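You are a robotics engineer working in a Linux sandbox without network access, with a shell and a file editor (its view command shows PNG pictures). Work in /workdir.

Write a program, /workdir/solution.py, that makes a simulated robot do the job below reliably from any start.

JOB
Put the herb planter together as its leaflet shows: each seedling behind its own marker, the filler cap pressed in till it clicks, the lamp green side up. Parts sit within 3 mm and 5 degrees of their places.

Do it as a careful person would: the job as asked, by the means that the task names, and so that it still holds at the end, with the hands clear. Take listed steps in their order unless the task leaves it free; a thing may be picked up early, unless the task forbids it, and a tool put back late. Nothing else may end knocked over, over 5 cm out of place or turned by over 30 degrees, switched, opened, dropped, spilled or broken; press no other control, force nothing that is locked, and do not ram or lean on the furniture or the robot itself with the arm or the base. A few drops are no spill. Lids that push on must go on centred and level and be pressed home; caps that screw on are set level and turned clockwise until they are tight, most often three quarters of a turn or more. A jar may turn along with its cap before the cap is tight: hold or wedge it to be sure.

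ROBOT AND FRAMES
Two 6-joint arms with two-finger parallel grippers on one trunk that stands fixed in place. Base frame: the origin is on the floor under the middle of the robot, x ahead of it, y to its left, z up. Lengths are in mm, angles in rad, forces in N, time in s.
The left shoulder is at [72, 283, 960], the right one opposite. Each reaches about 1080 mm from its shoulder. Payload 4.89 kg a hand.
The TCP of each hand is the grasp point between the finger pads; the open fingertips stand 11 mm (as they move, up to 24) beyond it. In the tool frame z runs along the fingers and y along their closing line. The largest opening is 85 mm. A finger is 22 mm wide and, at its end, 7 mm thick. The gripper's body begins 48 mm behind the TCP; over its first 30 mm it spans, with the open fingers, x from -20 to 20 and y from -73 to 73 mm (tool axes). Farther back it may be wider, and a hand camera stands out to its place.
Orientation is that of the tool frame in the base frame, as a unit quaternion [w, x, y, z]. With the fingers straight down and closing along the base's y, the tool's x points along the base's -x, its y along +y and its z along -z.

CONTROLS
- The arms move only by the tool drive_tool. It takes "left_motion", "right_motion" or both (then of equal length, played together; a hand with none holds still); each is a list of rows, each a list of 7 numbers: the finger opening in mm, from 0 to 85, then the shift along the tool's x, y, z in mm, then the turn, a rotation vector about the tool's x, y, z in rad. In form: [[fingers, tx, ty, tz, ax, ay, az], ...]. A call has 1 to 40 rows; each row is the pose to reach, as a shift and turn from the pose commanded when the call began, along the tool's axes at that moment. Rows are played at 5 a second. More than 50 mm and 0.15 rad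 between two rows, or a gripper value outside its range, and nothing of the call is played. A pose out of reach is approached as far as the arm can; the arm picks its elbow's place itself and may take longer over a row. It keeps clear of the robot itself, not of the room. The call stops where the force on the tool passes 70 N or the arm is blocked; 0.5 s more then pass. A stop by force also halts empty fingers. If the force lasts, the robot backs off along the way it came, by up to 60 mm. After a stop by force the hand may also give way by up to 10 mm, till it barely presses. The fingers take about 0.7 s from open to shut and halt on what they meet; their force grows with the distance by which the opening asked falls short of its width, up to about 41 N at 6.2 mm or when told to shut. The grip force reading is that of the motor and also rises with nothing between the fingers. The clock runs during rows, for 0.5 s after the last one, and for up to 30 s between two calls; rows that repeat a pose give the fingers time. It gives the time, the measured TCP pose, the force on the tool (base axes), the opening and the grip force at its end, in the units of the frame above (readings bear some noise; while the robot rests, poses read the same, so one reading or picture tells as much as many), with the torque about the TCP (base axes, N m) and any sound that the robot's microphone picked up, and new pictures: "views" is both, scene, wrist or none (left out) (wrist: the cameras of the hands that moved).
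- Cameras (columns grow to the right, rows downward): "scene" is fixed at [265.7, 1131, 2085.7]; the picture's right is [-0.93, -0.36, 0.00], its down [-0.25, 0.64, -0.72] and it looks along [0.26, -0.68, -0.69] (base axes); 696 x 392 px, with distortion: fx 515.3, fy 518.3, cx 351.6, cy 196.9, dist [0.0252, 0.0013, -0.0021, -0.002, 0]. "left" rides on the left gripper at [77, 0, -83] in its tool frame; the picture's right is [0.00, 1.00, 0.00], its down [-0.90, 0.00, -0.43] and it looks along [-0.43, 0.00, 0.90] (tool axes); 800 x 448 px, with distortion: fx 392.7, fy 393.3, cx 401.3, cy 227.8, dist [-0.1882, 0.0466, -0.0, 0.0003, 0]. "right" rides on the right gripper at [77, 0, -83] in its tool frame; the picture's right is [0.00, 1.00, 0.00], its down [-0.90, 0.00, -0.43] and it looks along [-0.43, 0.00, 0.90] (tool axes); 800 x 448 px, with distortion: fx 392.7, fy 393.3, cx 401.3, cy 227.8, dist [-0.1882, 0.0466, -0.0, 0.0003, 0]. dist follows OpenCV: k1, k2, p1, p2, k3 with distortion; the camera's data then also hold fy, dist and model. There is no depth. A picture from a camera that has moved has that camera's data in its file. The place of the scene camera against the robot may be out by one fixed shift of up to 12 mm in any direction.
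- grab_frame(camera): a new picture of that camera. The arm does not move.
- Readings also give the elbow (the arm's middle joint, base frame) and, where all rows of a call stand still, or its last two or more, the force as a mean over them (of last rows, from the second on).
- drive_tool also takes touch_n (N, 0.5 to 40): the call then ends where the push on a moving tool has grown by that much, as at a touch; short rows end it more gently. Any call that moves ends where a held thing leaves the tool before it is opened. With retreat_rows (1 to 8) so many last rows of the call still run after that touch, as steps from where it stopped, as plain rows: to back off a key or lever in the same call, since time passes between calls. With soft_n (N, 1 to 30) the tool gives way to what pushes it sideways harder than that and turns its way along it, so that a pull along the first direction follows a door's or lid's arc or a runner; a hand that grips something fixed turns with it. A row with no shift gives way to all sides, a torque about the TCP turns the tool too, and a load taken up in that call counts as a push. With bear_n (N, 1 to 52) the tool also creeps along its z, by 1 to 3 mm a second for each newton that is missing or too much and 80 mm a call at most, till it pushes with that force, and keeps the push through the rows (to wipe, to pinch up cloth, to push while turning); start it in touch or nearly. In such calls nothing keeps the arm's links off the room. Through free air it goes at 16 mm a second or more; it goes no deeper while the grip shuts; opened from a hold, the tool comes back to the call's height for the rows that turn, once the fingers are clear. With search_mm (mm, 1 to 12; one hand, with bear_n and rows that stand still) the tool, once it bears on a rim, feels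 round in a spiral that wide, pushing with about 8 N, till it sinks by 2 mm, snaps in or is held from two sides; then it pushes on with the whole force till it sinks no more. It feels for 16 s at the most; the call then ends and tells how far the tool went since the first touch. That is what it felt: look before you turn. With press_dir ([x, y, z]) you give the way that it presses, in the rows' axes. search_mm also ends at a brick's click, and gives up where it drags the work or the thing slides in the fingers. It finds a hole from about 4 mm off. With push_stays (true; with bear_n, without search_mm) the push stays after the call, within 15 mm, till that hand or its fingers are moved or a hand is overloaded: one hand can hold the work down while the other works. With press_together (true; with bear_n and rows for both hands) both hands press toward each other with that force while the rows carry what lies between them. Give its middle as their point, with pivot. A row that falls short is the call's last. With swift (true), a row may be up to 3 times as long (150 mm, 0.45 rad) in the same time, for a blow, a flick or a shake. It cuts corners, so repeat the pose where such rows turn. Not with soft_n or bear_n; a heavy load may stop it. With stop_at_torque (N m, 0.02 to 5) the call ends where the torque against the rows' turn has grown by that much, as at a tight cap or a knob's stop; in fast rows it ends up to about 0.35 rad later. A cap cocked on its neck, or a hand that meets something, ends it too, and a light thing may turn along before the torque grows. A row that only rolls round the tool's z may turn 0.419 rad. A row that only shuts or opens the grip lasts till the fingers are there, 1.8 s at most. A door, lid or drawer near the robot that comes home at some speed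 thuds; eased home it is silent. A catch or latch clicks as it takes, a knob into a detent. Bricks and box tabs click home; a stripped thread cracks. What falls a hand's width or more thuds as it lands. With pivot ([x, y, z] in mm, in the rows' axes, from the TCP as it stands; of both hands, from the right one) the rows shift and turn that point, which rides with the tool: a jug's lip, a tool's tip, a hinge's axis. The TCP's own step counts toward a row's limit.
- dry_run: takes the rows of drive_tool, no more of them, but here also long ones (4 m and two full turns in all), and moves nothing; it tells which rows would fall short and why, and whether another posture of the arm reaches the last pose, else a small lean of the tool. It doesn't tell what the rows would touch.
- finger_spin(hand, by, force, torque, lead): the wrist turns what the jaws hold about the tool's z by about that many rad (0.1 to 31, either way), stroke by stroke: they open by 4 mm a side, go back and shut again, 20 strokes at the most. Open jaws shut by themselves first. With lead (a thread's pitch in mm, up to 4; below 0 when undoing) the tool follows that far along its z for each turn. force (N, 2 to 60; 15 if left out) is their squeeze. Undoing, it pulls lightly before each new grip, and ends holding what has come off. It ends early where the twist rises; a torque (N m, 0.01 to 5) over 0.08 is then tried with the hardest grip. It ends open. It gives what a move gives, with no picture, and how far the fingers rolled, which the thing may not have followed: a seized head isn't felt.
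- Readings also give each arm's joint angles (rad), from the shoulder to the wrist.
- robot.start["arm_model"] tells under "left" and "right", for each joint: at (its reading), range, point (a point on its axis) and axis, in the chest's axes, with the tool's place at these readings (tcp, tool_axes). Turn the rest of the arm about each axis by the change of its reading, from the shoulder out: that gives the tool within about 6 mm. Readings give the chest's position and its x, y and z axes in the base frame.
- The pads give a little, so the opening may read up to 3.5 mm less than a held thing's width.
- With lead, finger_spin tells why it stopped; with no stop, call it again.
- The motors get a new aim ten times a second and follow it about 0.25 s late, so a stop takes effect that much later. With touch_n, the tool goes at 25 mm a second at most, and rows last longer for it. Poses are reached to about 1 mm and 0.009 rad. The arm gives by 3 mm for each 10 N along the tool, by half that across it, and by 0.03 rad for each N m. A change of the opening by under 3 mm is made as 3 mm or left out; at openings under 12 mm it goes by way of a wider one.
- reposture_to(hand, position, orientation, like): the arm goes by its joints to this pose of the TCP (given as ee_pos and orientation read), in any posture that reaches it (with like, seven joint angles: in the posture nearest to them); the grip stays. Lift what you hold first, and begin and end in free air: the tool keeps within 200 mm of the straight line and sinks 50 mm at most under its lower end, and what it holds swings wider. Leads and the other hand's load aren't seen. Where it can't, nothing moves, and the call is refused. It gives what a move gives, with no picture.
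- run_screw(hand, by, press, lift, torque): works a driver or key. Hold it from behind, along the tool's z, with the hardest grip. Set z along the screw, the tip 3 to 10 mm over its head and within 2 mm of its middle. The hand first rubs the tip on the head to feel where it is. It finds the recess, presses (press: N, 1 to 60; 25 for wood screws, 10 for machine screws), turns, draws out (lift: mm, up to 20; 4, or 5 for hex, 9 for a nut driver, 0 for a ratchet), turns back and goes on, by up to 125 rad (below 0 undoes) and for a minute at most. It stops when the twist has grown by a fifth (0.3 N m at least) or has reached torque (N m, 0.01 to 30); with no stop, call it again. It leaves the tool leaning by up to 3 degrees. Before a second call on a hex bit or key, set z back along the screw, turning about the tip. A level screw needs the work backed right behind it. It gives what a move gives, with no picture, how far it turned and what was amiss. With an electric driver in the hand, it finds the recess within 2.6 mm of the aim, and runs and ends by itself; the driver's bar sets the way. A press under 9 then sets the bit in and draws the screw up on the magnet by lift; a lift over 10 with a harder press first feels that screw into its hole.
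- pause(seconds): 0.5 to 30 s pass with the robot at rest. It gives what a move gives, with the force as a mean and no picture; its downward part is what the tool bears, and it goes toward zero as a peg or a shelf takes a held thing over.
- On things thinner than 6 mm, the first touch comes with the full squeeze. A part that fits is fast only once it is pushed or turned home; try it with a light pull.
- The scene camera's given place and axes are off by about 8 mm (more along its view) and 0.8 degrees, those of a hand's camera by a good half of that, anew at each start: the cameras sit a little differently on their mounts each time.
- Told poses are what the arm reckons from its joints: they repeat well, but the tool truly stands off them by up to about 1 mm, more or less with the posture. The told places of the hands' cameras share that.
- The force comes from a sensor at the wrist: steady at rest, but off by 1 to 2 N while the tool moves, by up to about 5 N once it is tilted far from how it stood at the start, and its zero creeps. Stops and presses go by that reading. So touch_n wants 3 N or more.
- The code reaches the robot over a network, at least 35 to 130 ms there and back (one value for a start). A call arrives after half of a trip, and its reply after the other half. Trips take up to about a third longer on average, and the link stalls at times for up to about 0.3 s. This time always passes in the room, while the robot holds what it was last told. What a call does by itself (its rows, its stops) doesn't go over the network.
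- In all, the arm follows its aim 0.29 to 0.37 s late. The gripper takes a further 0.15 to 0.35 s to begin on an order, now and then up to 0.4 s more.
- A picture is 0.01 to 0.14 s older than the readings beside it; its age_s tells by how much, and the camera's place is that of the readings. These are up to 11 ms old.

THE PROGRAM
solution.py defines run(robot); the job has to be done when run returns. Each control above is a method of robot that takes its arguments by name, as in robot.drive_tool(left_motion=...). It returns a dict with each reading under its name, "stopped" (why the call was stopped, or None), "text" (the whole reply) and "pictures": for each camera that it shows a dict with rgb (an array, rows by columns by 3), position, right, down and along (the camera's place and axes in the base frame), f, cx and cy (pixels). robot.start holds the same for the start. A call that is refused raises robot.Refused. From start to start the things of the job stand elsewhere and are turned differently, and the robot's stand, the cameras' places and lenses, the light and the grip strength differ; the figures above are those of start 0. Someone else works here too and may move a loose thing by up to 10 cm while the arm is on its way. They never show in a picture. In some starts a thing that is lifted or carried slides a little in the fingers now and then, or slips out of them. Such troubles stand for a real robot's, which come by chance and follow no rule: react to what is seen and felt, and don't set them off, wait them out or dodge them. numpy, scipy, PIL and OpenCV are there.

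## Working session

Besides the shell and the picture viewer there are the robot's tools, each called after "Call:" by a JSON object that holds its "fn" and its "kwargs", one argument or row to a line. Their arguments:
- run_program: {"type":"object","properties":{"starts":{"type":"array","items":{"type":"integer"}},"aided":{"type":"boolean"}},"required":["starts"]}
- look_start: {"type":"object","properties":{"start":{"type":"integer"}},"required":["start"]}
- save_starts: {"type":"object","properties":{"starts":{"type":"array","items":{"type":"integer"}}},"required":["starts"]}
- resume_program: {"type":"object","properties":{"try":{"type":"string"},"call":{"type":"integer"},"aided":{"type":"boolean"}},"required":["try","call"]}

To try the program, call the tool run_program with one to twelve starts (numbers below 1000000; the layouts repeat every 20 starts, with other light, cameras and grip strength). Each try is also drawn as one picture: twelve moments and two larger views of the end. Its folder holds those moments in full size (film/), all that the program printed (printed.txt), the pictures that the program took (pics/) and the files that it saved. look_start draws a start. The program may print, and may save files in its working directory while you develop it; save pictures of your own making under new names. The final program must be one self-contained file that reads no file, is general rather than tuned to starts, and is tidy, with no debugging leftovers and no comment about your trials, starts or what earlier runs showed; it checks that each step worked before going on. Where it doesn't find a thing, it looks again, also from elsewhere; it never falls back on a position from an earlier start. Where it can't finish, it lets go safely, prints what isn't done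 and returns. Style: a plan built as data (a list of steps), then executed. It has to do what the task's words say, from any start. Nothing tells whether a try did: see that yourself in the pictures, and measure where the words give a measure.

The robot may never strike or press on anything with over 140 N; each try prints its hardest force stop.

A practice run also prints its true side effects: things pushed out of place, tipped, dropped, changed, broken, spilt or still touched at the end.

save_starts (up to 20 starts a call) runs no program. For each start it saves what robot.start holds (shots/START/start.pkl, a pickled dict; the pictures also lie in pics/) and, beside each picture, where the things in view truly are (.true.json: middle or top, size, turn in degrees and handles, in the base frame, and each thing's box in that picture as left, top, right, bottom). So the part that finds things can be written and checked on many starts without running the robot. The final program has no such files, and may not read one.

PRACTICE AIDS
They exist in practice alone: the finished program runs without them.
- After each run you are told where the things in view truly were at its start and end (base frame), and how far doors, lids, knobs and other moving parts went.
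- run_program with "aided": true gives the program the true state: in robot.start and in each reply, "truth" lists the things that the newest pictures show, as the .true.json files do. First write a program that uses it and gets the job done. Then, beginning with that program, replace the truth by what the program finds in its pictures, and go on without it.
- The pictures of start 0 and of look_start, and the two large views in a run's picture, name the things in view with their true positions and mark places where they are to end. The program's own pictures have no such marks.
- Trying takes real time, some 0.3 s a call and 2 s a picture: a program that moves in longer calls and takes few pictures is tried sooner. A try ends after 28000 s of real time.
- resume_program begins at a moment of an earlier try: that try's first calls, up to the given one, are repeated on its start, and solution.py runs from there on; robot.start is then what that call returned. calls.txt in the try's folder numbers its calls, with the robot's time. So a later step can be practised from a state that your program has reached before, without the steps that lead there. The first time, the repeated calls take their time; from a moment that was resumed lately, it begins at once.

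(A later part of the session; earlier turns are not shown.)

View /workdir/v/sf.png

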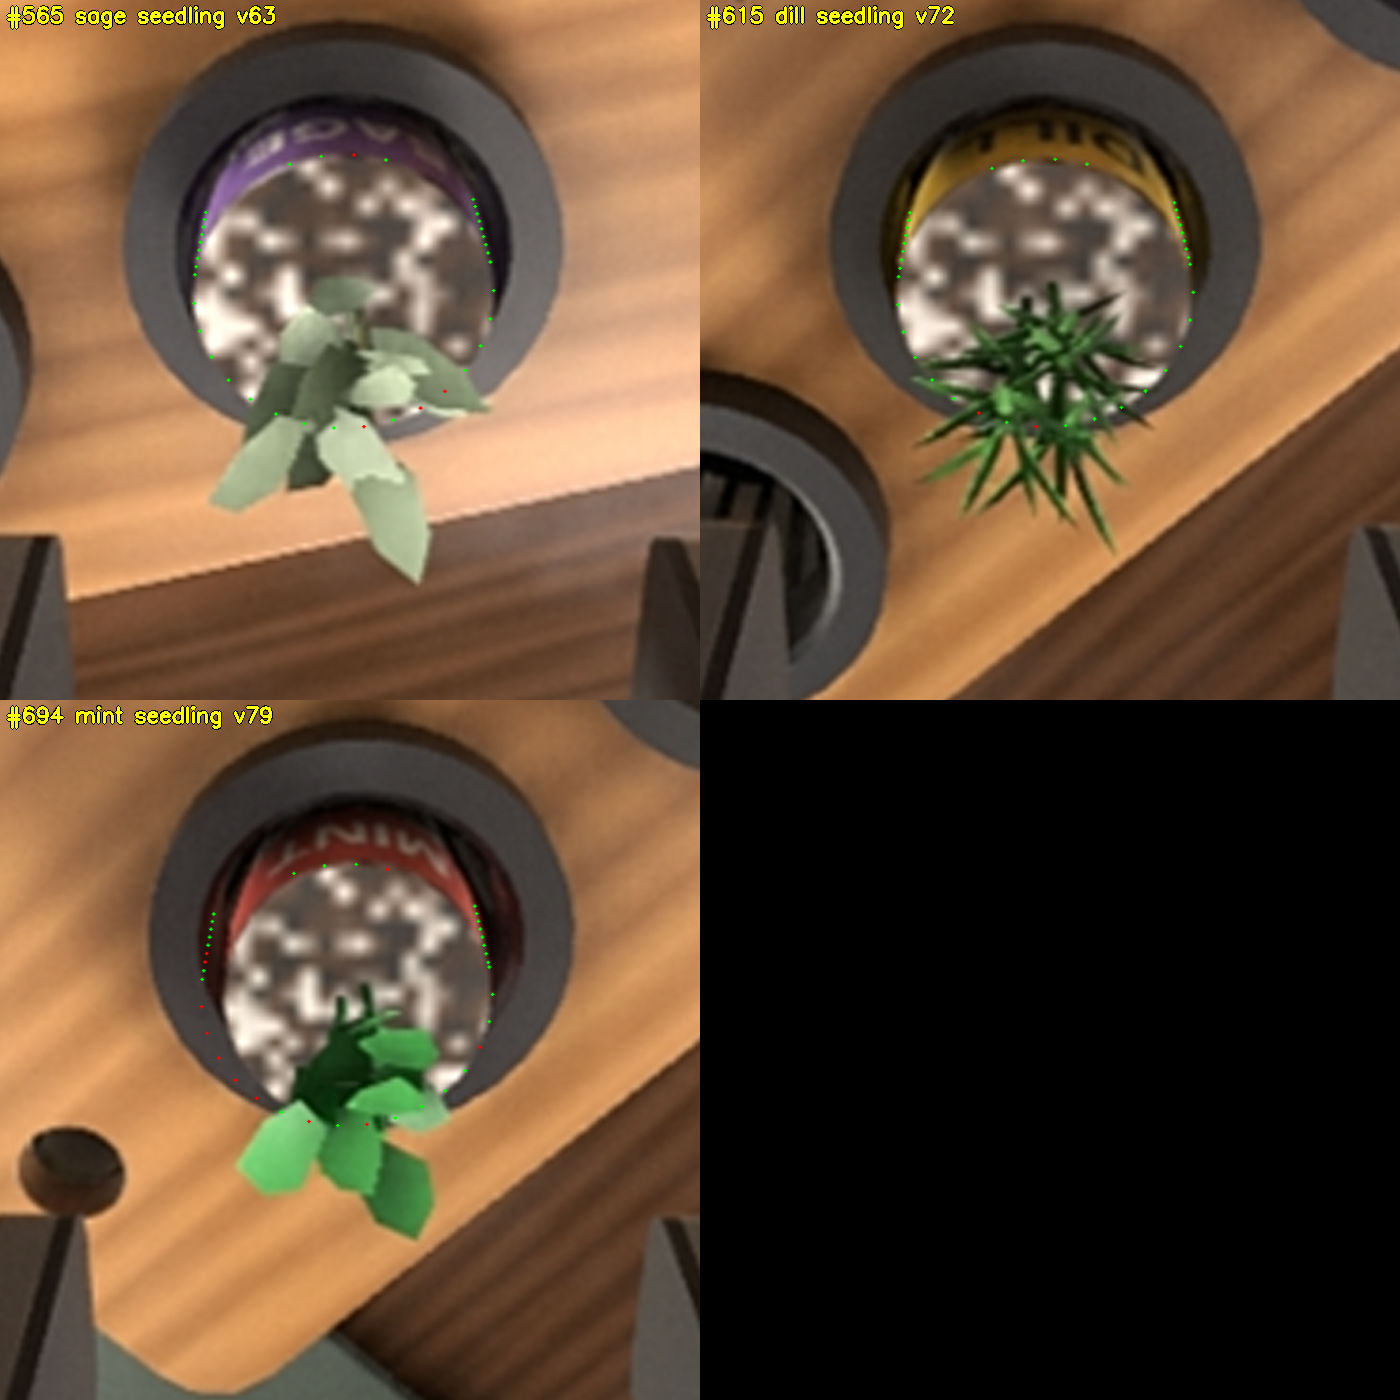

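```bash
cd /workdir; ls; wc -l src/*.py; cat build.sh; cat src/a_geometry.py src/b_shapes.py
```

```text
build.sh
dev
pics
runs
shots
solution.py
src
start0
v
  120 src/a_geometry.py
  325 src/b_shapes.py
  261 src/c_vision.py
  168 src/d_arms.py
  305 src/e_bench.py
  550 src/f_steps.py
 1729 total
#!/bin/bash
# [X="python lines"] build.sh [RUN CALL]  dev build, optionally resuming from a saved state
cd /workdir; cat src/*.py dev/hooks.py > solution.py
if [ -n "$1" ]; then echo "RESUME = ($2, '$(base64 -w0 runs/$1/state$(printf %03d $2).pkl)')" >> solution.py; fi
echo "$X" >> solution.py
python -c "import ast;ast.parse(open('solution.py').read())"
"""Puts the herb planter together as its leaflet shows.

Parts are found by fitting edge models to the hand cameras' pictures, grips and
routes are chosen against a model of the hand and the table top, and each step
of PLAN is looked at before the next one begins. Lengths are in mm, forces in N,
angles in degrees unless a name says otherwise; poses are 4 x 4 matrices.
"""
from collections import Counter, namedtuple
from copy import copy
from functools import lru_cache
from itertools import product

import cv2
import numpy as np
from scipy.spatial.transform import Rotation

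# ---------------------------------------------------------------- geometry

X, Y, Z = np.eye(3)


class Trouble(Exception):
    """A step did not go as planned."""


def pose(axes=np.eye(3), at=(0, 0, 0)):
    made = np.eye(4)
    made[:3, :3], made[:3, 3] = axes, at
    return made


def shift(x=0.0, y=0.0, z=0.0):
    return pose(at=(x, y, z))


def twist(radians):
    """The pose that turns by a rotation vector."""
    return pose(cv2.Rodrigues(np.asarray(radians, float))[0])


def turn(axis, degrees):
    return twist(axis * np.radians(degrees))


def inverse(frame):
    return np.linalg.inv(frame)


def carry(frame, points):
    return np.asarray(points) @ frame[:3, :3].T + frame[:3, 3]


def unit(vectors):
    return vectors / (np.linalg.norm(vectors, axis=-1, keepdims=True) + 1e-12)


def dot(a, b):
    return np.sum(a * b, axis=-1)


def rotvec(frame):
    return Rotation.from_matrix(frame[:3, :3]).as_rotvec()


def angle(a, b):
    return np.degrees(np.arccos(np.clip(unit(a) @ unit(b), -1, 1)))


def apart(a, b):
    return np.linalg.norm(a[:3, 3] - b[:3, 3])


def turned(a, b):
    return np.degrees(np.linalg.norm(rotvec(inverse(a) @ b)))


def about(point, rotation):
    """The motion that turns about a point."""
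    return shift(*point) @ rotation @ shift(*-np.asarray(point))


def swing(a, b):
    """The shortest turn from one direction to another."""
    axis = np.cross(a, b)
    return turn(unit(axis) if np.linalg.norm(axis) > 1e-9 else X, angle(a, b))


def levelled(frame):
    return pose((swing(frame[:3, 2], Z) @ frame)[:3, :3], frame[:3, 3])


def circle(x, y, radius, count):
    """Points of a circle with their outward normals."""
    around = (np.arange(count) + 0.5) * 2 * np.pi / count
    normals = np.c_[np.cos(around), np.sin(around), np.zeros(count)]
    return np.array([x, y, 0]) + radius * normals, normals


def oblong(x, y, length, width, corner, step):
    """Points of a rectangle's straight sides with their outward normals."""
    points, normals = [], []
    for normal, out, run in ((X, length, width), (-X, length, width),
                             (Y, width, length), (-Y, width, length)):
        half = run / 2 - corner
        for along in np.linspace(-half, half, max(1, int(2 * half / step)) + 2)[1:-1]:
            points.append([x, y, 0] + normal * out / 2 + np.cross(Z, normal) * along)
            normals.append(normal)
    return np.array(points), np.array(normals)


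def hole(outline):
    return outline[0], -outline[1]


def box_points(low, high, step):
    """Points on the faces of a box."""
    counts = [int(np.ceil((b - a) / step)) + 1 for a, b in zip(low, high)]
    grid = np.stack(np.meshgrid(*map(np.linspace, low, high, counts)), -1).reshape(-1, 3)
    return grid[(np.isclose(grid, low) | np.isclose(grid, high)).any(axis=1)]


# ---------------------------------------------------------------- the parts

class Shape:
    """A part's edges, colours and bulk. The origin is the middle of its top, z is up."""

    def __init__(self, height, stands, socket=0, lies=(), rounded=False, half_turn=False):
        self.height = height
        self.stands = stands        # heights of its foot over the table, as it is laid out
        self.socket = socket        # how far its holder on a board comes up its side
        self.lies = lies            # how far its z may lean, about its x, once it has fallen
        self.rounded = rounded      # the same all round its z
        self.half_turn = half_turn  # the same after half a turn about its z
        self.creases = np.zeros((0, 17))
        self.limbs = np.zeros((0, 3))
        self.patches = []
        self.solids = []
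        self.leafy = False          # its last solid is foliage, which hides little
        self.skin = np.zeros((0, 3))

    def crease(self, points, along, face, other, out, weight, fall):
        """Edges between two faces; weight counts where both show, fall is 1 if it darkens outward."""
        columns = [np.broadcast_to(c, (len(points), 3)) for c in (points, along, face, other, out)]
        rows = np.column_stack(columns + [np.full(len(points), v) for v in (weight, fall)])
        self.creases = np.vstack([self.creases, rows])

    def rim(self, outline, z, face=Z, weight=0.5, fall=0):
        points, normals = outline
        self.crease(points + z * Z, np.cross(Z, normals), face, normals, normals, weight, fall)

    def paint(self, outline, z, face=None, fall=0):
        points, normals = outline
        face, out = (normals, -Z) if face is None else (face, normals)
        self.crease(points + z * Z, np.cross(Z, normals), face, face, out, 1, fall)

    def corners(self, length, width, heights):
        for a in (-1, 1):
            for b in (-1, 1):
                points = np.array([[a * length / 2, b * width / 2, z] for z in heights])
                self.crease(points, Z, b * Y, a * X, a * X, 0, 0)

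    def block(self, length, width, top, foot, x=0, y=0, corner=0, taper=0):
        self.solids.append((x, y, length / 2, width / 2, corner, top, foot, taper))
        points = box_points((x - length / 2, y - width / 2, foot),
                            (x + length / 2, y + width / 2, top), max(9, length / 14))
        self.skin = np.vstack([self.skin, points])

    def rod(self, radius, top, foot, foot_radius=None, x=0, y=0, step=None):
        """A cylinder or cone; with step its outline is looked for in pictures too."""
        taper = 0 if foot_radius is None else (radius - foot_radius) / (top - foot)
        self.solids.append((x, y, radius, radius, radius, top, foot, taper))
        for z in np.linspace(top, foot, int((top - foot) / 12) + 2):
            ring = circle(x, y, radius - taper * (top - z), 10)[0] + z * Z
            self.skin = np.vstack([self.skin, ring])
        if step:
            z = np.arange(top - step / 2, foot, -step)
            rows = np.c_[z, radius - taper * (top - z), np.full(len(z), taper)]
            self.limbs = np.vstack([self.limbs, rows])

    def colour(self, name, points, normals):
        self.patches.append((name, np.asarray(points, float),
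                             np.broadcast_to(normals, np.shape(points))))

    def resting(self, lean, yaw):
        """Its pose with its middle over the origin and its lowest point at height zero."""
        at = turn(Z, yaw) @ lean @ shift(z=self.height / 2)
        return shift(z=-carry(at, self.skin)[:, 2].min()) @ at

    def distance(self, points, within, opaque=False):
        """How far points lie outside the part; beyond within, it is at least what is told."""
        rough = np.maximum(self.skin.min(axis=0) - points, points - self.skin.max(axis=0)).max(axis=-1)
        close = rough < within
        if close.any():
            px, py, pz = points[close].T
            solids = self.solids[:-1] if opaque and self.leafy else self.solids
            x, y, half_x, half_y, corner, top, foot, taper = np.array(solids).T[..., None]
            a, b = abs(px - x) - half_x + corner, abs(py - y) - half_y + corner
            side = np.hypot(np.maximum(a, 0), np.maximum(b, 0)) + np.minimum(np.maximum(a, b), 0)
            side += taper * (top - np.clip(pz, foot, top)) - corner
            ends = np.maximum(pz - top, foot - pz)
            outside = np.hypot(np.maximum(side, 0), np.maximum(ends, 0))
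            rough[close] = (outside + np.minimum(np.maximum(side, ends), 0)).min(axis=0)
        return rough

    def edges(self, eye):
        """Edge points that face an eye: place, direction, outward way, weight and fall."""
        points, along, face, other, out = (self.creases[:, k:k + 3] for k in range(0, 15, 3))
        sight = unit(eye - points)
        a, b = dot(sight, face), dot(sight, other)
        most, least = np.maximum(a, b), np.minimum(a, b)
        weight = np.where(least < 0, most > 0, (least > 0.3) * self.creases[:, 15])
        rows = [np.column_stack([points, along, out, weight, self.creases[:, 16]])]
        z, radius, taper = self.limbs.T
        cosine = (radius + taper * (eye[2] - z)) / max(np.hypot(*eye[:2]), 1e-6)
        for way in (-1, 1):
            around = np.arctan2(eye[1], eye[0]) + way * np.arccos(np.clip(cosine, -1, 1))
            out = np.c_[np.cos(around), np.sin(around), 0 * z]
            rows.append(np.column_stack([out * radius[:, None] + z[:, None] * Z,
                                         unit(Z + out * taper[:, None]), out,
                                         abs(cosine) < 0.95, 0 * z]))
        rows = np.vstack(rows)
        rows = rows[rows[:, 9] > 0]
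        return rows[:, :3], rows[:, 3:6], rows[:, 6:9], rows[:, 9], rows[:, 10]


BOARD = 8.0
CUP_PITCH, CUP_ROW, SLOT_ROW, POST_SPAN = 72.0, 12.0, -40.0, 131.0
FLOAT_AT, CAP_AT = (-120.0, -32.0), (121.0, -31.0)


def trough_shape():
    shape = Shape(75, [0])
    shape.rim(oblong(0, 0, 300.2, 119.9, 16, 9), -0.9, weight=0, fall=1)
    shape.rim(hole(oblong(0, 0, 290.5, 110.3, 16, 12)), -0.9, weight=0, fall=1)
    for side in (-1, 1):
        shape.rim(hole(circle(side * POST_SPAN, CUP_ROW, 7.2, 20)), -0.7, weight=0, fall=1)
        shape.rim(circle(side * POST_SPAN, CUP_ROW, 12.8, 16), -0.7, weight=0, fall=1)
        shape.rod(12.5, 0, -75, x=side * POST_SPAN, y=CUP_ROW)
        shape.block(300, 4, 0, -75, y=side * 58)
        shape.block(4, 120, 0, -75, x=side * 148)
    shape.rim(hole(circle(*FLOAT_AT, 14.15, 24)), -35.5, weight=0, fall=1)
    shape.rim(circle(*FLOAT_AT, 17.7, 24), -35.5, weight=0, fall=1)
    shape.rod(17.5, -35.5, -75, x=FLOAT_AT[0], y=FLOAT_AT[1])
    shape.block(300, 120, -70, -75)
    shape.colour('pale', oblong(0, 0, 270, 90, 0, 40)[0], Z)
    return shape


def deck_shape():
    shape = Shape(16, [14])
    outline = oblong(0, 0, 300, 120, 16, 8)
    shape.rim(outline, 0, weight=0)
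    shape.rim(outline, -10, face=-Z, weight=0)
    holes = [circle(*FLOAT_AT, 8.27, 14), circle(*CAP_AT, 13.77, 20)]
    holes += [circle(side * POST_SPAN, CUP_ROW, 7.9, 14) for side in (-1, 1)]
    for column in (-CUP_PITCH, 0, CUP_PITCH):
        holes += [circle(column, CUP_ROW, 23.58, 28), oblong(column, SLOT_ROW, 12.76, 4.76, 0.8, 1.8)]
    for outline in holes:
        shape.rim(hole(outline), 0, fall=1)
    shape.block(300, 120, 0, -10, corner=14)
    shape.block(290, 110, -10, -16)
    shape.colour('wood', oblong(0, 0, 280, 105, 0, 35)[0], Z)
    return shape


def lamp_shape():
    shape = Shape(16, [20], half_turn=True)
    outline = oblong(0, 0, 292, 36, 13, 7)
    shape.rim(outline, 0, weight=0, fall=1)
    shape.rim(outline, -16, face=-Z, weight=0)
    shape.paint(oblong(0, 0, 160.6, 21.6, 0, 3), 0, face=Z, fall=-1)
    for side in (-1, 1):
        shape.rim(hole(circle(side * POST_SPAN, 0, 5.1, 14)), 0, fall=1)
    shape.block(292, 36, 0, -16, corner=13)
    shape.colour('green', oblong(0, 0, 140, 10, 0, 20)[0], Z)
    return shape


def float_shape():
    shape = Shape(106, [BOARD, 0], socket=10, lies=(94,), rounded=True)
    shape.rod(3, 0, -5, 6)
    shape.rod(6, -5, -68, step=3)
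    shape.rod(6, -68, -75, 13)
    shape.rod(13, -75, -106, step=3)
    shape.rim(circle(0, 0, 3, 8), 0, weight=0)
    shape.paint(circle(0, 0, 6, 12), -68)
    shape.rim(circle(0, 0, 13, 20), -75, weight=0.3)
    shape.rim(circle(0, 0, 13, 20), -105, face=-Z, weight=0)
    points, normals = circle(0, 0, 4, 5)
    for z in (-15, -30, -45, -60):
        shape.colour('orange', points + z * Z, normals)
    shape.colour('pale', 2.5 * points - 82 * Z, normals)
    return shape


def post_shape():
    shape = Shape(199, [BOARD], socket=26, lies=(90,), rounded=True)
    shape.rod(2, 0, -5, 4.4)
    shape.rod(4.4, -5, -19, step=3)
    shape.rod(7, -19, -199, step=4)
    shape.rim(circle(0, 0, 7, 14), -19)
    shape.rim(circle(0, 0, 7, 40), -197, face=-Z, weight=0)
    return shape


def cup_shape():
    shape = Shape(55, [BOARD, 0], socket=8, lies=(77, 180), rounded=True)
    shape.rod(28, 0, -10, step=3.3)
    shape.rod(22.7, -10, -55, 17.5, step=5)
    shape.rim(circle(0, 0, 28, 36), 0)
    shape.rim(hole(circle(0, 0, 20.5, 30)), 0, weight=0.7)
    shape.rim(circle(0, 0, 28, 36), -10, face=-Z, weight=0)
    shape.rim(circle(0, 0, 17.5, 20), -55, face=-Z, weight=0.3)
    points, normals = circle(0, 0, 27, 12)
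    shape.colour('slate', points - 5 * Z, normals)
    shape.colour('slate', points * 0.9, Z)
    return shape


def seedling_shape(band):
    shape = Shape(68, [BOARD, 0], socket=14, lies=(85,), rounded=True)
    shape.rod(17.5, 0, -22, step=2.5)
    shape.rod(17, -22, -68, 13, step=6)
    shape.rod(20, 42, 8, 9)
    shape.leafy = True
    shape.rim(circle(0, 0, 17.5, 30), 0, weight=1)
    shape.paint(circle(0, 0, 17.5, 30), -22)
    points, normals = circle(0, 0, 17.5, 16)
    for z in (-5, -17):
        shape.colour(band, points + z * Z, normals)
    return shape


def marker_shape(tint):
    shape = Shape(50, [10], socket=22, lies=(90,), half_turn=True)
    shape.block(38, 3, 0, -26)
    shape.block(12, 3, -26, -50)
    points, normals = oblong(0, 0, 38, 3, 0.4, 0.7)
    kept = (normals[:, 0] != 0) | (np.arange(len(points)) % 3 == 0)
    shape.rim((points[kept], normals[kept]), 0, weight=0.3)
    kept &= abs(points[:, 0]) > 7
    shape.rim((points[kept], normals[kept]), -26, face=-Z, weight=0)
    shape.corners(38, 3, np.arange(-2, -25, -2.5))
    shape.corners(12, 3, np.arange(-28, -44, -2))
    shape.rim(oblong(0, 0, 4, 3, 0.4, 0.5), -50, face=-Z, weight=0)
    for side in (-1, 1):
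        shape.colour(tint, [[x, 1.5 * side, z] for x in (-14, -5, 5, 14) for z in (-4, -22)], side * Y)
    shape.colour(tint, [[x, 0, 0] for x in (-14, -5, 5, 14)], Z)
    return shape


def cap_shape():
    shape = Shape(19, [BOARD, 0], socket=6, lies=(180, 90), rounded=True)
    shape.rod(16, 0, -2, 18)
    shape.rod(18, -2, -12.5, step=3)
    shape.rod(13.5, -12.5, -19)
    shape.rim(circle(0, 0, 16, 36), 0)
    shape.rim(circle(0, 0, 18, 36), -12.5, face=-Z, weight=0)
    shape.colour('blue', circle(0, 0, 12, 8)[0], Z)
    shape.colour('blue', circle(0, 0, 16, 8)[0] - 12.5 * Z, -Z)
    points, normals = circle(0, 0, 18, 8)
    shape.colour('blue', points - 7 * Z, normals)
    return shape


def leaflet_shape():
    """The standing leaflet, from the middle of its lower edge; it leans back along y."""
    shape = Shape(0, [0])
    lean = turn(X, 60)
    points, normals = oblong(0, 155, 425, 310, 0, 14)
    face, out = lean[:3, 2], normals @ lean[:3, :3].T
    shape.crease(carry(lean, points), np.cross(face, out), face, face, out, 1, 0)
    for z in range(0, 270, 30):
        shape.block(425, 200 - 0.58 * z, z + 30, z, y=100 + 0.29 * z)
    shape.colour('pale', carry(lean, oblong(0, 155, 410, 295, 0, 50)[0]), face)
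    return shape


def holder_shape():
    """What a part stands in on its board."""
    shape = Shape(30, [], rounded=True)
    shape.rod(19, 0, -30)
    return shape


HERBS = {'sage': 'purple', 'dill': 'yellow', 'mint': 'red'}
SHAPES = {'trough': trough_shape(), 'deck': deck_shape(), 'lamp': lamp_shape(),
          'float': float_shape(), 'post': post_shape(), 'cup': cup_shape(), 'cap': cap_shape(),
          'leaflet': leaflet_shape(), 'holder': holder_shape(),
          **{f'{herb} seedling': seedling_shape(tint) for herb, tint in HERBS.items()},
          **{f'{herb} marker': marker_shape(tint) for herb, tint in HERBS.items()}}


class Thing:
    """A part on the table: what it is and where it was last seen."""

    def __init__(self, kind, at=None):
        self.kind, self.shape, self.at = kind, SHAPES[kind], at
        self.family = kind.split()[-1]
        self.home = None       # where it was last picked up
        self.fitted = False    # it is a part of the planter now
        self.doubtful = False  # it has to be looked for before anything else is done

    def distance(self, points, within=0, opaque=False):
        return self.shape.distance(carry(inverse(self.at), points), within, opaque)

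    @property
    def middle(self):
        return self.at[:3, 3] - self.at[:3, 2] * self.shape.height / 2

    @property
    def skin(self):
        return carry(self.at, self.shape.skin)


# ---------------------------------------------------------------- the hand

DOWN = pose(np.diag([-1.0, 1.0, -1.0]))
LENS = shift(76.8, 0, -83) @ turn(Y, -25.48) @ turn(Z, 90)
HAND_BODY = [((-20, -38, -78), (20, 38, -48)), ((-38, -40, -150), (38, 40, -78)),
             ((55, -24, -128), (103, 24, -74)), ((-58, -24, -110), (-28, 24, -74))]


def fingertip(opening):
    """How far the fingertips stand beyond the TCP."""
    return np.sqrt(57 ** 2 - (opening / 2 - 5.3) ** 2) - 32.3


def finger_boxes(opening):
    """Both fingers as boxes, the pads and their backs first."""
    tip, inner = fingertip(opening), opening / 2
    one = [((-11, inner, tip - 38), (11, inner + 7, tip)),
           ((-7.5, inner + 7, tip - 38), (7.5, inner + 13, tip - 7)),
           ((-14, inner + 4, tip - 58), (14, inner + 24, tip - 38)),
           ((-18, inner * 0.8 + 4, tip - 72), (18, inner * 0.8 + 37, tip - 54)),
           ((-18, 8, -80), (18, inner * 0.4 + 58, tip - 70))]
    return [box for a, b in one for box in ((a, b), ((a[0], -b[1], a[2]), (b[0], -a[1], b[2])))]


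@lru_cache(maxsize=None)
def hand_points(opening):
    """Points on the pads, on the fingers' links and on the hand's body."""
    boxes = finger_boxes(opening)
    return [np.vstack([box_points(*box, step) for box in group])
            for group, step in ((boxes[:4], 7.5), (boxes[4:], 14), (HAND_BODY, 16))]
```

```bash
cd /workdir; cat src/c_vision.py
```

```text
# ---------------------------------------------------------------- seeing

# Ranges of hue (degrees), saturation and brightness; a colour may have several.
COLOURS = {'blue': [(198, 230, 0.38, 1, 35, 999)], 'purple': [(243, 295, 0.2, 1, 30, 999)],
           'red': [(345, 13, 0.35, 1, 35, 999)], 'yellow': [(37, 64, 0.33, 1, 40, 999)],
           'orange': [(14, 34, 0.55, 1, 60, 999)], 'green': [(90, 142, 0.18, 1, 50, 999)],
           'wood': [(14, 48, 0.2, 0.8, 50, 999)], 'pale': [(0, 360, 0, 0.36, 60, 999)],
           'white': [(0, 360, 0, 0.12, 238, 999)], 'grey': [(0, 360, 0, 0.2, 0, 999)],
           'slate': [(195, 330, 0, 0.26, 0, 165), (0, 360, 0, 0.09, 0, 165), (0, 360, 0, 0.4, 0, 38)]}
WIDE, HIGH, FOCUS = 1020, 580, 393.0
CENTRE = np.array([WIDE / 2, HIGH / 2])
SIGHT = 580.0


@lru_cache(maxsize=None)
def lens_map(f, fy, cx, cy, dist):
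    told = np.array([[f, 0, cx], [0, fy, cy], [0, 0, 1]])
    ideal = np.array([[FOCUS, 0, CENTRE[0]], [0, FOCUS, CENTRE[1]], [0, 0, 1]])
    return cv2.initUndistortRectifyMap(told, np.array(dist), None, ideal, (WIDE, HIGH), cv2.CV_32FC1)


class View:
    """A hand camera's picture without distortion, and where it was taken."""

    def __init__(self, picture, arm):
        self.arm = arm
        u, v = lens_map(picture['f'], picture['fy'], picture['cx'], picture['cy'], tuple(picture['dist']))
        rgb = np.ascontiguousarray(picture['rgb'])
        self.rgb = cv2.remap(rgb, u, v, cv2.INTER_CUBIC, borderMode=cv2.BORDER_REPLICATE)
        self.smooth = cv2.GaussianBlur(self.rgb.astype(np.float32), (0, 0), 0.7)
        a, _, b = np.linalg.svd(np.column_stack([picture[k] for k in ('right', 'down', 'along')]))
        self.tool = pose(a @ b @ LENS[:3, :3].T, arm.at[:3, 3])
        self.opening = arm.width
        self.load = [Thing(arm.load.kind, self.tool @ arm.hold)] if arm.load else []
        self.free = ((u > 3) & (u < rgb.shape[1] - 4) & (v > 3) & (v < rgb.shape[0] - 4)).astype(np.uint8)
        self.free[[0, -1]] = self.free[:, [0, -1]] = 0
        self.cache = {}

    @property
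    def eye(self):
        return self.tool @ LENS @ self.arm.mount

    def in_tool_frame(self):
        """The same picture, with places told from the tool."""
        view = copy(self)
        view.tool, view.load = np.eye(4), []
        return view

    def project(self, points):
        local = carry(inverse(self.eye), points)
        return CENTRE + FOCUS * local[..., :2] / np.maximum(local[..., 2:], 1)

    def shows(self, points, things=()):
        """Which points lie in the picture, hidden neither by the fingers, their load nor things."""
        seen = lookup(self.free, self.project(points)) > 0
        eye, tool = self.eye[:3, 3], inverse(self.tool)
        start, end = carry(tool, eye), carry(tool, points)
        for low, high in finger_boxes(self.opening):
            with np.errstate(divide='ignore', invalid='ignore'):
                a, b = (np.subtract(low, 0.7) - start) / (end - start), (np.add(high, 0.7) - start) / (end - start)
            seen &= np.minimum(a, b).max(axis=-1) > np.minimum(np.maximum(a, b).min(axis=-1), 1)
        if things := [*things, *self.load]:
            sight = points[:, None] + unit(eye - points)[:, None] * np.arange(2.5, 110, 2.5)[:, None]
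            for thing in things:
                near = thing.distance(sight[:, sight.shape[1] // 2]) < 56
                seen[near] &= thing.distance(sight[near], opaque=True).min(axis=1, initial=0) > -0.8
        return seen

    def beside_fingers(self):
        if 'beside' not in self.cache:
            mask = self.free.copy()
            for box in finger_boxes(self.opening):
                corners = self.project(carry(self.tool, box_points(*box, 200)))
                cv2.fillConvexPoly(mask, cv2.convexHull(np.clip(corners, -4000, 4000).astype(np.int32)), 0)
            self.cache['beside'] = mask
        return self.cache['beside']

    def coloured(self, name):
        if 'hsv' not in self.cache:
            balanced = cv2.GaussianBlur(self.smooth * self.arm.balance, (0, 0), 0.8)
            self.cache['hsv'] = cv2.split(cv2.cvtColor(balanced.astype(np.float32), cv2.COLOR_RGB2HSV))
        if name not in self.cache:
            hue, saturation, value = self.cache['hsv']
            self.cache[name] = np.any([((hue - first) % 360 <= ((last - first) % 360 or 360))
                                       & (saturation >= dull) & (saturation <= vivid)
                                       & (value >= dark) & (value <= bright)
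                                       for first, last, dull, vivid, dark, bright in COLOURS[name]], axis=0)
        return self.cache[name]

    def telling(self, name):
        """The pixels that speak for or against a colour; those washed out by glare do not."""
        if ('telling', name) not in self.cache:
            glare = cv2.blur(self.coloured('white').astype(np.float32), (31, 31)) > 0.15
            self.cache['telling', name] = self.coloured(name) | ~(glare & self.coloured('grey'))
        return self.cache['telling', name]

    def covers(self, points):
        """Whether any of the points lies in the picture, near enough to make out a part."""
        near = np.linalg.norm(points - self.eye[:3, 3], axis=1) < SIGHT
        return (near & (lookup(self.free, self.project(points)) > 0)).any()

    def grain(self, coarse):
        """The edges' directions as doubled angles, spread over some pixels."""
        if coarse not in self.cache:
            light = np.log(cv2.GaussianBlur(self.smooth, (0, 0), 0.6 * coarse) + 25)
            gx, gy = cv2.Sobel(light, -1, 1, 0) / 8, cv2.Sobel(light, -1, 0, 1) / 8
            field = np.mean((gx + 1j * gy) ** 2, axis=2)
            field = field / (abs(field) + (0.03 / coarse) ** 2) * self.beside_fingers()
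            spread = [cv2.GaussianBlur(part.astype(np.float32), (0, 0), 1.2 * coarse)
                      for part in (field.real, field.imag)]
            self.cache[coarse] = (spread[0] + 1j * spread[1]).astype(np.complex64)
        return self.cache[coarse]


def lookup(image, pixels):
    u = np.clip(pixels[..., 0] + 0.5, 0, WIDE - 1).astype(np.int32)
    v = np.clip(pixels[..., 1] + 0.5, 0, HIGH - 1).astype(np.int32)
    return image.ravel()[v * WIDE + u]


def placed_edges(view, shape, at):
    points, along, out, weight, fall = shape.edges(carry(inverse(at), view.eye[:3, 3]))
    return carry(at, points), along @ at[:3, :3].T, out @ at[:3, :3].T, weight, fall


def colour_share(view, shape, at, shifts, things=None):
    """For each shift of a pose: how many of its patches have their colour, and how many show."""
    right, shown = np.zeros(len(shifts)), np.zeros(len(shifts))
    for name, points, normals in shape.patches:
        points = carry(at, points)
        points = points[dot(unit(view.eye[:3, 3] - points), normals @ at[:3, :3].T) > 0.15]
        if things is not None:
            points = points[view.shows(points, things)]
        pixels = view.project(points + shifts[:, None])
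        free = lookup(view.telling(name), pixels) * (lookup(view.beside_fingers(), pixels) if things is None else 1)
        right += (lookup(view.coloured(name), pixels) * free).sum(axis=1)
        shown += free.sum(axis=1)
    return right, shown


def likeness(views, shape, at, shifts, step):
    """A rough score for each shift of a pose, good to about step mm."""
    right, shown = np.sum([colour_share(view, shape, at, shifts) for view in views], axis=0)
    colours = (right + 0.2) / (shown + 1) if shape.patches else np.ones(len(shifts))
    worth = colours > 0.4
    total, count = np.zeros(worth.sum()), np.zeros(worth.sum())
    for view in views if worth.any() else ():
        points, along, _, weight, _ = placed_edges(view, shape, at)
        some = slice(None, None, 1 + len(points) // 90)
        points, along, weight = points[some], along[some], weight[some]
        way = (view.project(points + along) - view.project(points)) @ [1, 1j]
        normal = -np.conj(way ** 2) / (abs(way) ** 2 + 1e-9)
        coarse = int(np.clip(round(step * FOCUS / apart(view.eye, at) / 3.5), 1, 4))
        pixels = view.project(points + shifts[worth, None])
        total += (lookup(view.grain(coarse), pixels) * normal).real @ weight
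        count += (lookup(view.beside_fingers(), pixels) + 0.5 / len(views)) @ weight
    scores = np.zeros(len(shifts))
    scores[worth] = total / (count + 1e-6) * np.sqrt(colours[worth])
    return scores


def find_edges(view, shape, at, things, span):
    """Looks across each model edge for the picture's edge, up to span pixels away."""
    found = placed_edges(view, shape, at)
    seen = view.shows(found[0], things)
    points, along, out, weight, fall = (column[seen] for column in found)
    pixels = view.project(points)
    way = unit(view.project(points + 0.3 * along) - pixels)
    normal = way[:, ::-1] * [-1, 1]
    normal *= np.where(dot(normal, view.project(points + 0.3 * out) - pixels) < 0, -1, 1)[:, None]
    if not len(points):
        return points, normal, pixels, weight, weight
    across = np.arange(-span - 1.5, span + 1.6, 0.5)
    lines = pixels[:, None] + normal[:, None] * across[:, None]
    profile = sum(cv2.remap(view.smooth, (lines + k * way[:, None]).astype(np.float32), None, cv2.INTER_CUBIC,
                            borderMode=cv2.BORDER_REPLICATE) for k in (-1.5, 0, 1.5)) / 3
    slope, across = profile[:, 2:] - profile[:, :-2], across[2:-2]
    steep = np.sqrt(np.mean(slope ** 2, axis=2)) * (fall[:, None] * slope.sum(axis=2) <= 0)
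    before, here, after = steep[:, :-2], steep[:, 1:-1], steep[:, 2:]
    peaks = np.sqrt(here) * (here >= before) * (here > after) * np.exp(-0.5 * (across / span) ** 2)
    best = np.arange(len(points)), peaks.argmax(axis=1)
    a, b, c = before[best], here[best], after[best]
    offset = across[best[1]] + np.clip(0.25 * (a - c) / np.minimum(a - 2 * b + c, -1e-6), -0.25, 0.25)
    clear = (peaks[best] > 0) * np.clip((b - 1.5) / (2 + 0.05 * profile.mean(axis=(1, 2))), 0, 1)
    return points, normal, pixels + normal * offset[:, None], weight, clear


Fit = namedtuple('Fit', 'at edges colours count mount')


def fit(views, kind, guess, freedom, things=(), reach=3.0, frame=None, calibrate=False):
    """Moves a pose till the model's edges lie on the pictures' edges.

    freedom holds the likely errors (three turns, three shifts) about the axes of frame.
    With calibrate the camera's seat on the hand is fitted as well. The result tells the
    share of the edges in view that were met, that of the colours, and how much was in view.
    """
    frame = pose(at=guess[:3, 3]) if frame is None else frame
    arm, mount = views[0].arm, views[0].arm.mount
    scale = np.r_[np.radians(freedom[:3]), freedom[3:], np.array([0.01] * 3 + [5] * 3) * calibrate]
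    shape, state, at = SHAPES[kind], np.zeros(12), guess
    for share in (1, 0.7, 0.45, 0.25, 0.1, 0):
        spans = [max(2.0, share * reach * FOCUS / apart(view.eye, at)) for view in views]
        found = [find_edges(view, shape, at, [Thing(kind, at), *things], span) for view, span in zip(views, spans)]
        local = [carry(inverse(at), edges[0]) for edges in found]
        for _ in range(4):
            normal_matrix, gradient, misses = np.eye(12), state.copy(), []
            for view, span, points, (_, normal, target, weight, clear) in zip(views, spans, local, found):
                points, eye = carry(at, points), view.eye
                seen = carry(inverse(eye), points)
                miss = dot(view.project(points) - target, normal)
                pull = np.c_[normal, -dot(normal, seen[:, :2]) / seen[:, 2]] * FOCUS / seen[:, 2:]
                base_pull = pull @ eye[:3, :3].T
                rows = np.c_[np.cross(points - frame[:3, 3], base_pull) @ frame[:3, :3],
                             base_pull @ frame[:3, :3], -np.cross(seen, pull), -pull] * scale
                trust = weight * clear / (1 + (miss / (0.25 * span)) ** 2) / (0.4 * span) ** 2
                normal_matrix += rows.T @ (rows * trust[:, None])
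                gradient += rows.T @ (trust * miss)
                misses.append(miss * min(1.0, apart(eye, at) / 200))
            state -= np.linalg.solve(normal_matrix, gradient)
            move = state * scale
            at = frame @ shift(*move[3:6]) @ twist(move[:3]) @ inverse(frame) @ guess
            if calibrate:
                arm.mount = mount @ shift(*move[9:]) @ twist(move[6:9])
    weight, clear = (np.concatenate([edges[k] for edges in found]) for k in (3, 4))
    met = (abs(np.concatenate(misses)) < 0.9) * np.minimum(2 * clear, 1)
    right, shown = np.sum([colour_share(view, shape, at, np.zeros((1, 3)), list(things)) for view in views],
                          axis=0)[:, 0]
    fitted, arm.mount = arm.mount, mount
    if shape.rounded:
        at = pose((swing(guess[:3, 2], at[:3, 2]) @ guess)[:3, :3], at[:3, 3])
    return Fit(at, weight @ met / (weight.sum() + 3), (right + 0.7) / (shown + 1), weight.sum(), fitted)


def search(views, shape, stances, low, high, step, most=8):
    """The likeliest poses of a shape, each one of the stances moved within a rectangle."""
    tile = step * 20
    hits = []
    for x, y in product(np.arange(low[0], high[0], tile), np.arange(low[1], high[1], tile)):
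        grid = np.meshgrid(np.arange(x, min(x + tile, high[0]), step),
                           np.arange(y, min(y + tile, high[1]), step), [0])
        places = np.stack(grid, -1).reshape(-1, 3)
        middle = places.mean(axis=0)
        near = [view for view in views if view.covers(carry(shift(*middle) @ stances[0], shape.skin))]
        if shape.patches:
            name, points, _ = shape.patches[0]
            spread = (places[::3, None] + carry(stances[0], points[::2])).reshape(-1, 3)
            if not any(lookup(view.coloured(name) & (view.free > 0), view.project(spread)).mean() > 0.004
                       for view in near):
                continue
        for stance in stances if near else ():
            scores = likeness(near, shape, shift(*middle) @ stance, places - middle, step)
            hits.append((scores.max(), shift(*places[scores.argmax()]) @ stance))
    best = []
    for score, at in sorted(hits, key=lambda hit: -hit[0]):
        if score < 0.1 or len(best) == most:
            break
        if all(apart(at, other) > 14 or turned(at, other) > 40 for other in best):
            best.append(at)
    return best
```

```bash
cd /workdir; cat src/d_arms.py
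```

```text
# ---------------------------------------------------------------- the arms

OPEN = 85.0
Posture = namedtuple('Posture', 'slack roll pan aslant bones')


class Arm:
    """One arm with its hand, its camera and what it holds."""

    def __init__(self, robot, side):
        self.robot, self.side = robot, side
        self.sign = 1 if side == 'left' else -1
        self.shoulder = np.array([60.0, 420.0 * self.sign, 960.0])
        self.mount, self.balance = np.eye(4), np.ones(3)
        self.calibrated = False
        self.opening = OPEN
        self.grip = None     # the grip in use, from the approach till the hand is clear again
        self.load = None     # the thing in the hand
        self.gripped = None  # its pose in the tool's frame as it was taken
        self.hold = None     # that pose as it was last seen
        self.setbacks = 0    # troubles since it was taken
        self.misses = 0      # how many of them were failures to get it in
        self.sounds = ''     # what was heard since then
        self.read(robot.start)
        self.aim = self.at

    def read(self, reply):
        w, x, y, z = reply[f'{self.side}_orientation']
        self.at = pose(Rotation.from_quat([x, y, z, w]).as_matrix(), reply[f'{self.side}_ee_pos'])
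        self.width = reply[f'{self.side}_grip_width']
        self.pressure = reply[f'{self.side}_finger_force']
        self.sounds += str(reply.get('heard') or '')
        self.reply = reply
        if self.load:
            self.load.at = self.at @ self.hold

    @property
    def pinches(self):
        """Whether the jaws, at rest, bear on something."""
        return self.width > self.opening + 1.5 or self.opening > 0 and self.pressure > 0.6

    def posture(self, tool):
        """The reach left at a pose, the turns of the last and the first joint, how far the tool
        leans out of the arm's plane, and points in the links."""
        along = tool[:3, 2]
        wrist = tool[:3, 3] - 242 * along
        x, y, _ = wrist - self.shoulder
        pan = np.arctan2(y, x) + self.sign * np.arcsin(134 / max(np.hypot(x, y), 135))
        left = np.array([-np.sin(pan), np.cos(pan), 0])
        pivot = unit(np.cross(along, left))
        knee = wrist - 100 * pivot
        end = knee + 134 * self.sign * left
        span, line = np.linalg.norm(end - self.shoulder), unit(end - self.shoulder)
        near = (span ** 2 + 425 ** 2 - 392 ** 2) / (2 * span)
        elbow = self.shoulder + near * line + np.sqrt(max(425 ** 2 - near ** 2, 0)) * np.cross(line, left)
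        roll = np.arctan2(-tool[:3, 0] @ np.cross(pivot, along), -tool[:3, 0] @ pivot)
        bones = [a + np.arange(count)[:, None] / count * (b - a) for a, b, count in (
            (wrist + 50 * along, wrist, 1), (wrist, knee, 3), (knee, end, 3), (end, elbow, 9))]
        return Posture(817 - span, np.degrees(roll), np.degrees(pan), 90 - angle(along, left), np.vstack(bones))

    def reaches(self, tool, spare=4):
        if angle(tool[:3, 2], -Z) > 80 - spare:
            return False
        posture = self.posture(tool)
        return spare <= posture.slack < 520 and abs(posture.roll) < 170 - spare and abs(posture.aslant) < 62 - spare

    def drawn_in(self, tool, by=0):
        """A pose moved toward the shoulder by so much, or as far as it takes to reach it."""
        toward = unit((self.shoulder - tool[:3, 3]) * [1, 1, 0])
        while by < 400 and self.posture(shift(*toward * by) @ tool).slack < 4:
            by += 8
        return shift(*toward * by) @ tool

    def bearing(self, tool):
        """A pose's place, its turn about the upright as the last joint is wound, and its lean after that."""
        level, posture = swing(tool[:3, 2], -Z) @ tool, self.posture(tool)
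        yaw = np.degrees(np.arctan2(-level[1, 0], -level[0, 0]))
        yaw += 360 * round((posture.pan + posture.roll - yaw) / 360)
        return np.r_[tool[:3, 3], yaw, rotvec(turn(Z, -yaw) @ tool @ inverse(DOWN))]

    def line(self, start, goal, stride, swivel=6, eased=False):
        """Poses on the way to a goal; what hangs upright at both ends stays upright."""
        a, b = self.bearing(start), self.bearing(goal)
        turning = abs(b[3] - a[3]) + np.degrees(np.linalg.norm(b[4:] - a[4:]))
        steps = max(apart(start, goal) / stride, turning / swivel, 0.1) * (1.5 if eased else 1)
        shares = np.linspace(0, 1, int(np.ceil(steps)) + 1)[1:]
        if eased:
            shares = shares ** 2 * (3 - 2 * shares)
        return [shift(*c[:3]) @ turn(Z, c[3]) @ twist(c[4:]) @ DOWN for c in a + shares[:, None] * (b - a)]

    def drive(self, poses, views='none', first_opening=None, **guards):
        """Plays poses as rows. Tells why it was stopped, if it was."""
        while poses:
            count = min([40] + [k for k, tool in enumerate(poses) if k and turned(self.aim, tool) > 150])
            played, poses = poses[:count], poses[count:]
            steps = [inverse(self.aim) @ tool for tool in played]
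            rows = [[float(value) for value in (self.opening, *step[:3, 3], *rotvec(step))] for step in steps]
            rows[0][0] = first_opening or rows[0][0]
            try:
                self.read(self.robot.drive_tool(**{f'{self.side}_motion': rows},
                                                views='none' if poses else views, **guards))
            except self.robot.Refused as refusal:
                raise Trouble(f'a move of the {self.side} arm was refused: {refusal}') from None
            astray = apart(played[-1], self.at) > 4 or turned(played[-1], self.at) > 2
            self.aim = self.at if astray or self.reply['stopped'] else played[-1]
            if self.reply['stopped']:
                return self.reply['stopped']
        return None

    def move(self, *goals, look=False):
        """Goes through free air by straight lines, and takes a picture at the end if asked."""
        for corners in (goals, goals[-1:]):
            poses = [self.aim]
            for goal in corners:
                poses += self.line(poses[-1], goal, 35 if self.load else 45, eased=True)
            stopped = self.drive(poses[1:] + poses[-1:], views='wrist' if look else 'none')
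            if stopped:
                raise Trouble(f'the {self.side} arm was {stopped}')
            if self.aim is not self.at:
                break
        if apart(self.at, goals[-1]) > 8:
            raise Trouble(f'the {self.side} arm fell short')
        if len(poses) > 3:
            self.aim = shift(*0.6 * (self.at[:3, 3] - self.aim[:3, 3])) @ self.aim
        return View(self.reply['pictures'][self.side], self) if look else None

    def look(self):
        """A picture from where it is, once the fingers are at rest."""
        self.fingers(self.opening)
        return View(self.robot.grab_frame(camera=self.side)['pictures'][self.side], self)

    def trim(self, goal, within=0.25):
        """Goes to a pose close by, making up for what the arm lags behind its aim."""
        for _ in range(3):
            self.move(shift(*self.aim[:3, 3] - self.at[:3, 3]) @ goal)
            if apart(self.at, goal) < within:
                break

    def feel(self, way, stride, force=5):
        """Goes straight by so much, or till it touches something. Tells why it stopped, if it did."""
        start, was = self.aim, self.at[:3, 3]
        stopped = self.drive(self.line(start, shift(*way) @ start, stride), touch_n=force)
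        if touched(stopped):
            self.aim = shift(*unit(way) * (unit(way) @ (self.at[:3, 3] - was))) @ start
        return stopped

    def push(self, force, **search):
        """Presses straight down on what it touches."""
        self.drive([self.aim] * 6, bear_n=force, press_dir=[float(-v) for v in self.aim[2, :3]], **search)
        self.aim = self.at

    def fingers(self, opening):
        self.opening = opening
        for _ in range(3):
            if not self.drive([self.aim] * 4):
                break

    def pinch(self, opening):
        """Shuts on a soft part. The jaws halt a little short and would make up for that with a jerk,
        so once they are there, no more is asked of them than they have done."""
        self.opening = opening + 0.7
        self.drive([self.aim] * 2, first_opening=opening)
        self.fingers(self.width)


def touched(stopped):
    return 'as was asked' in (stopped or '')
```

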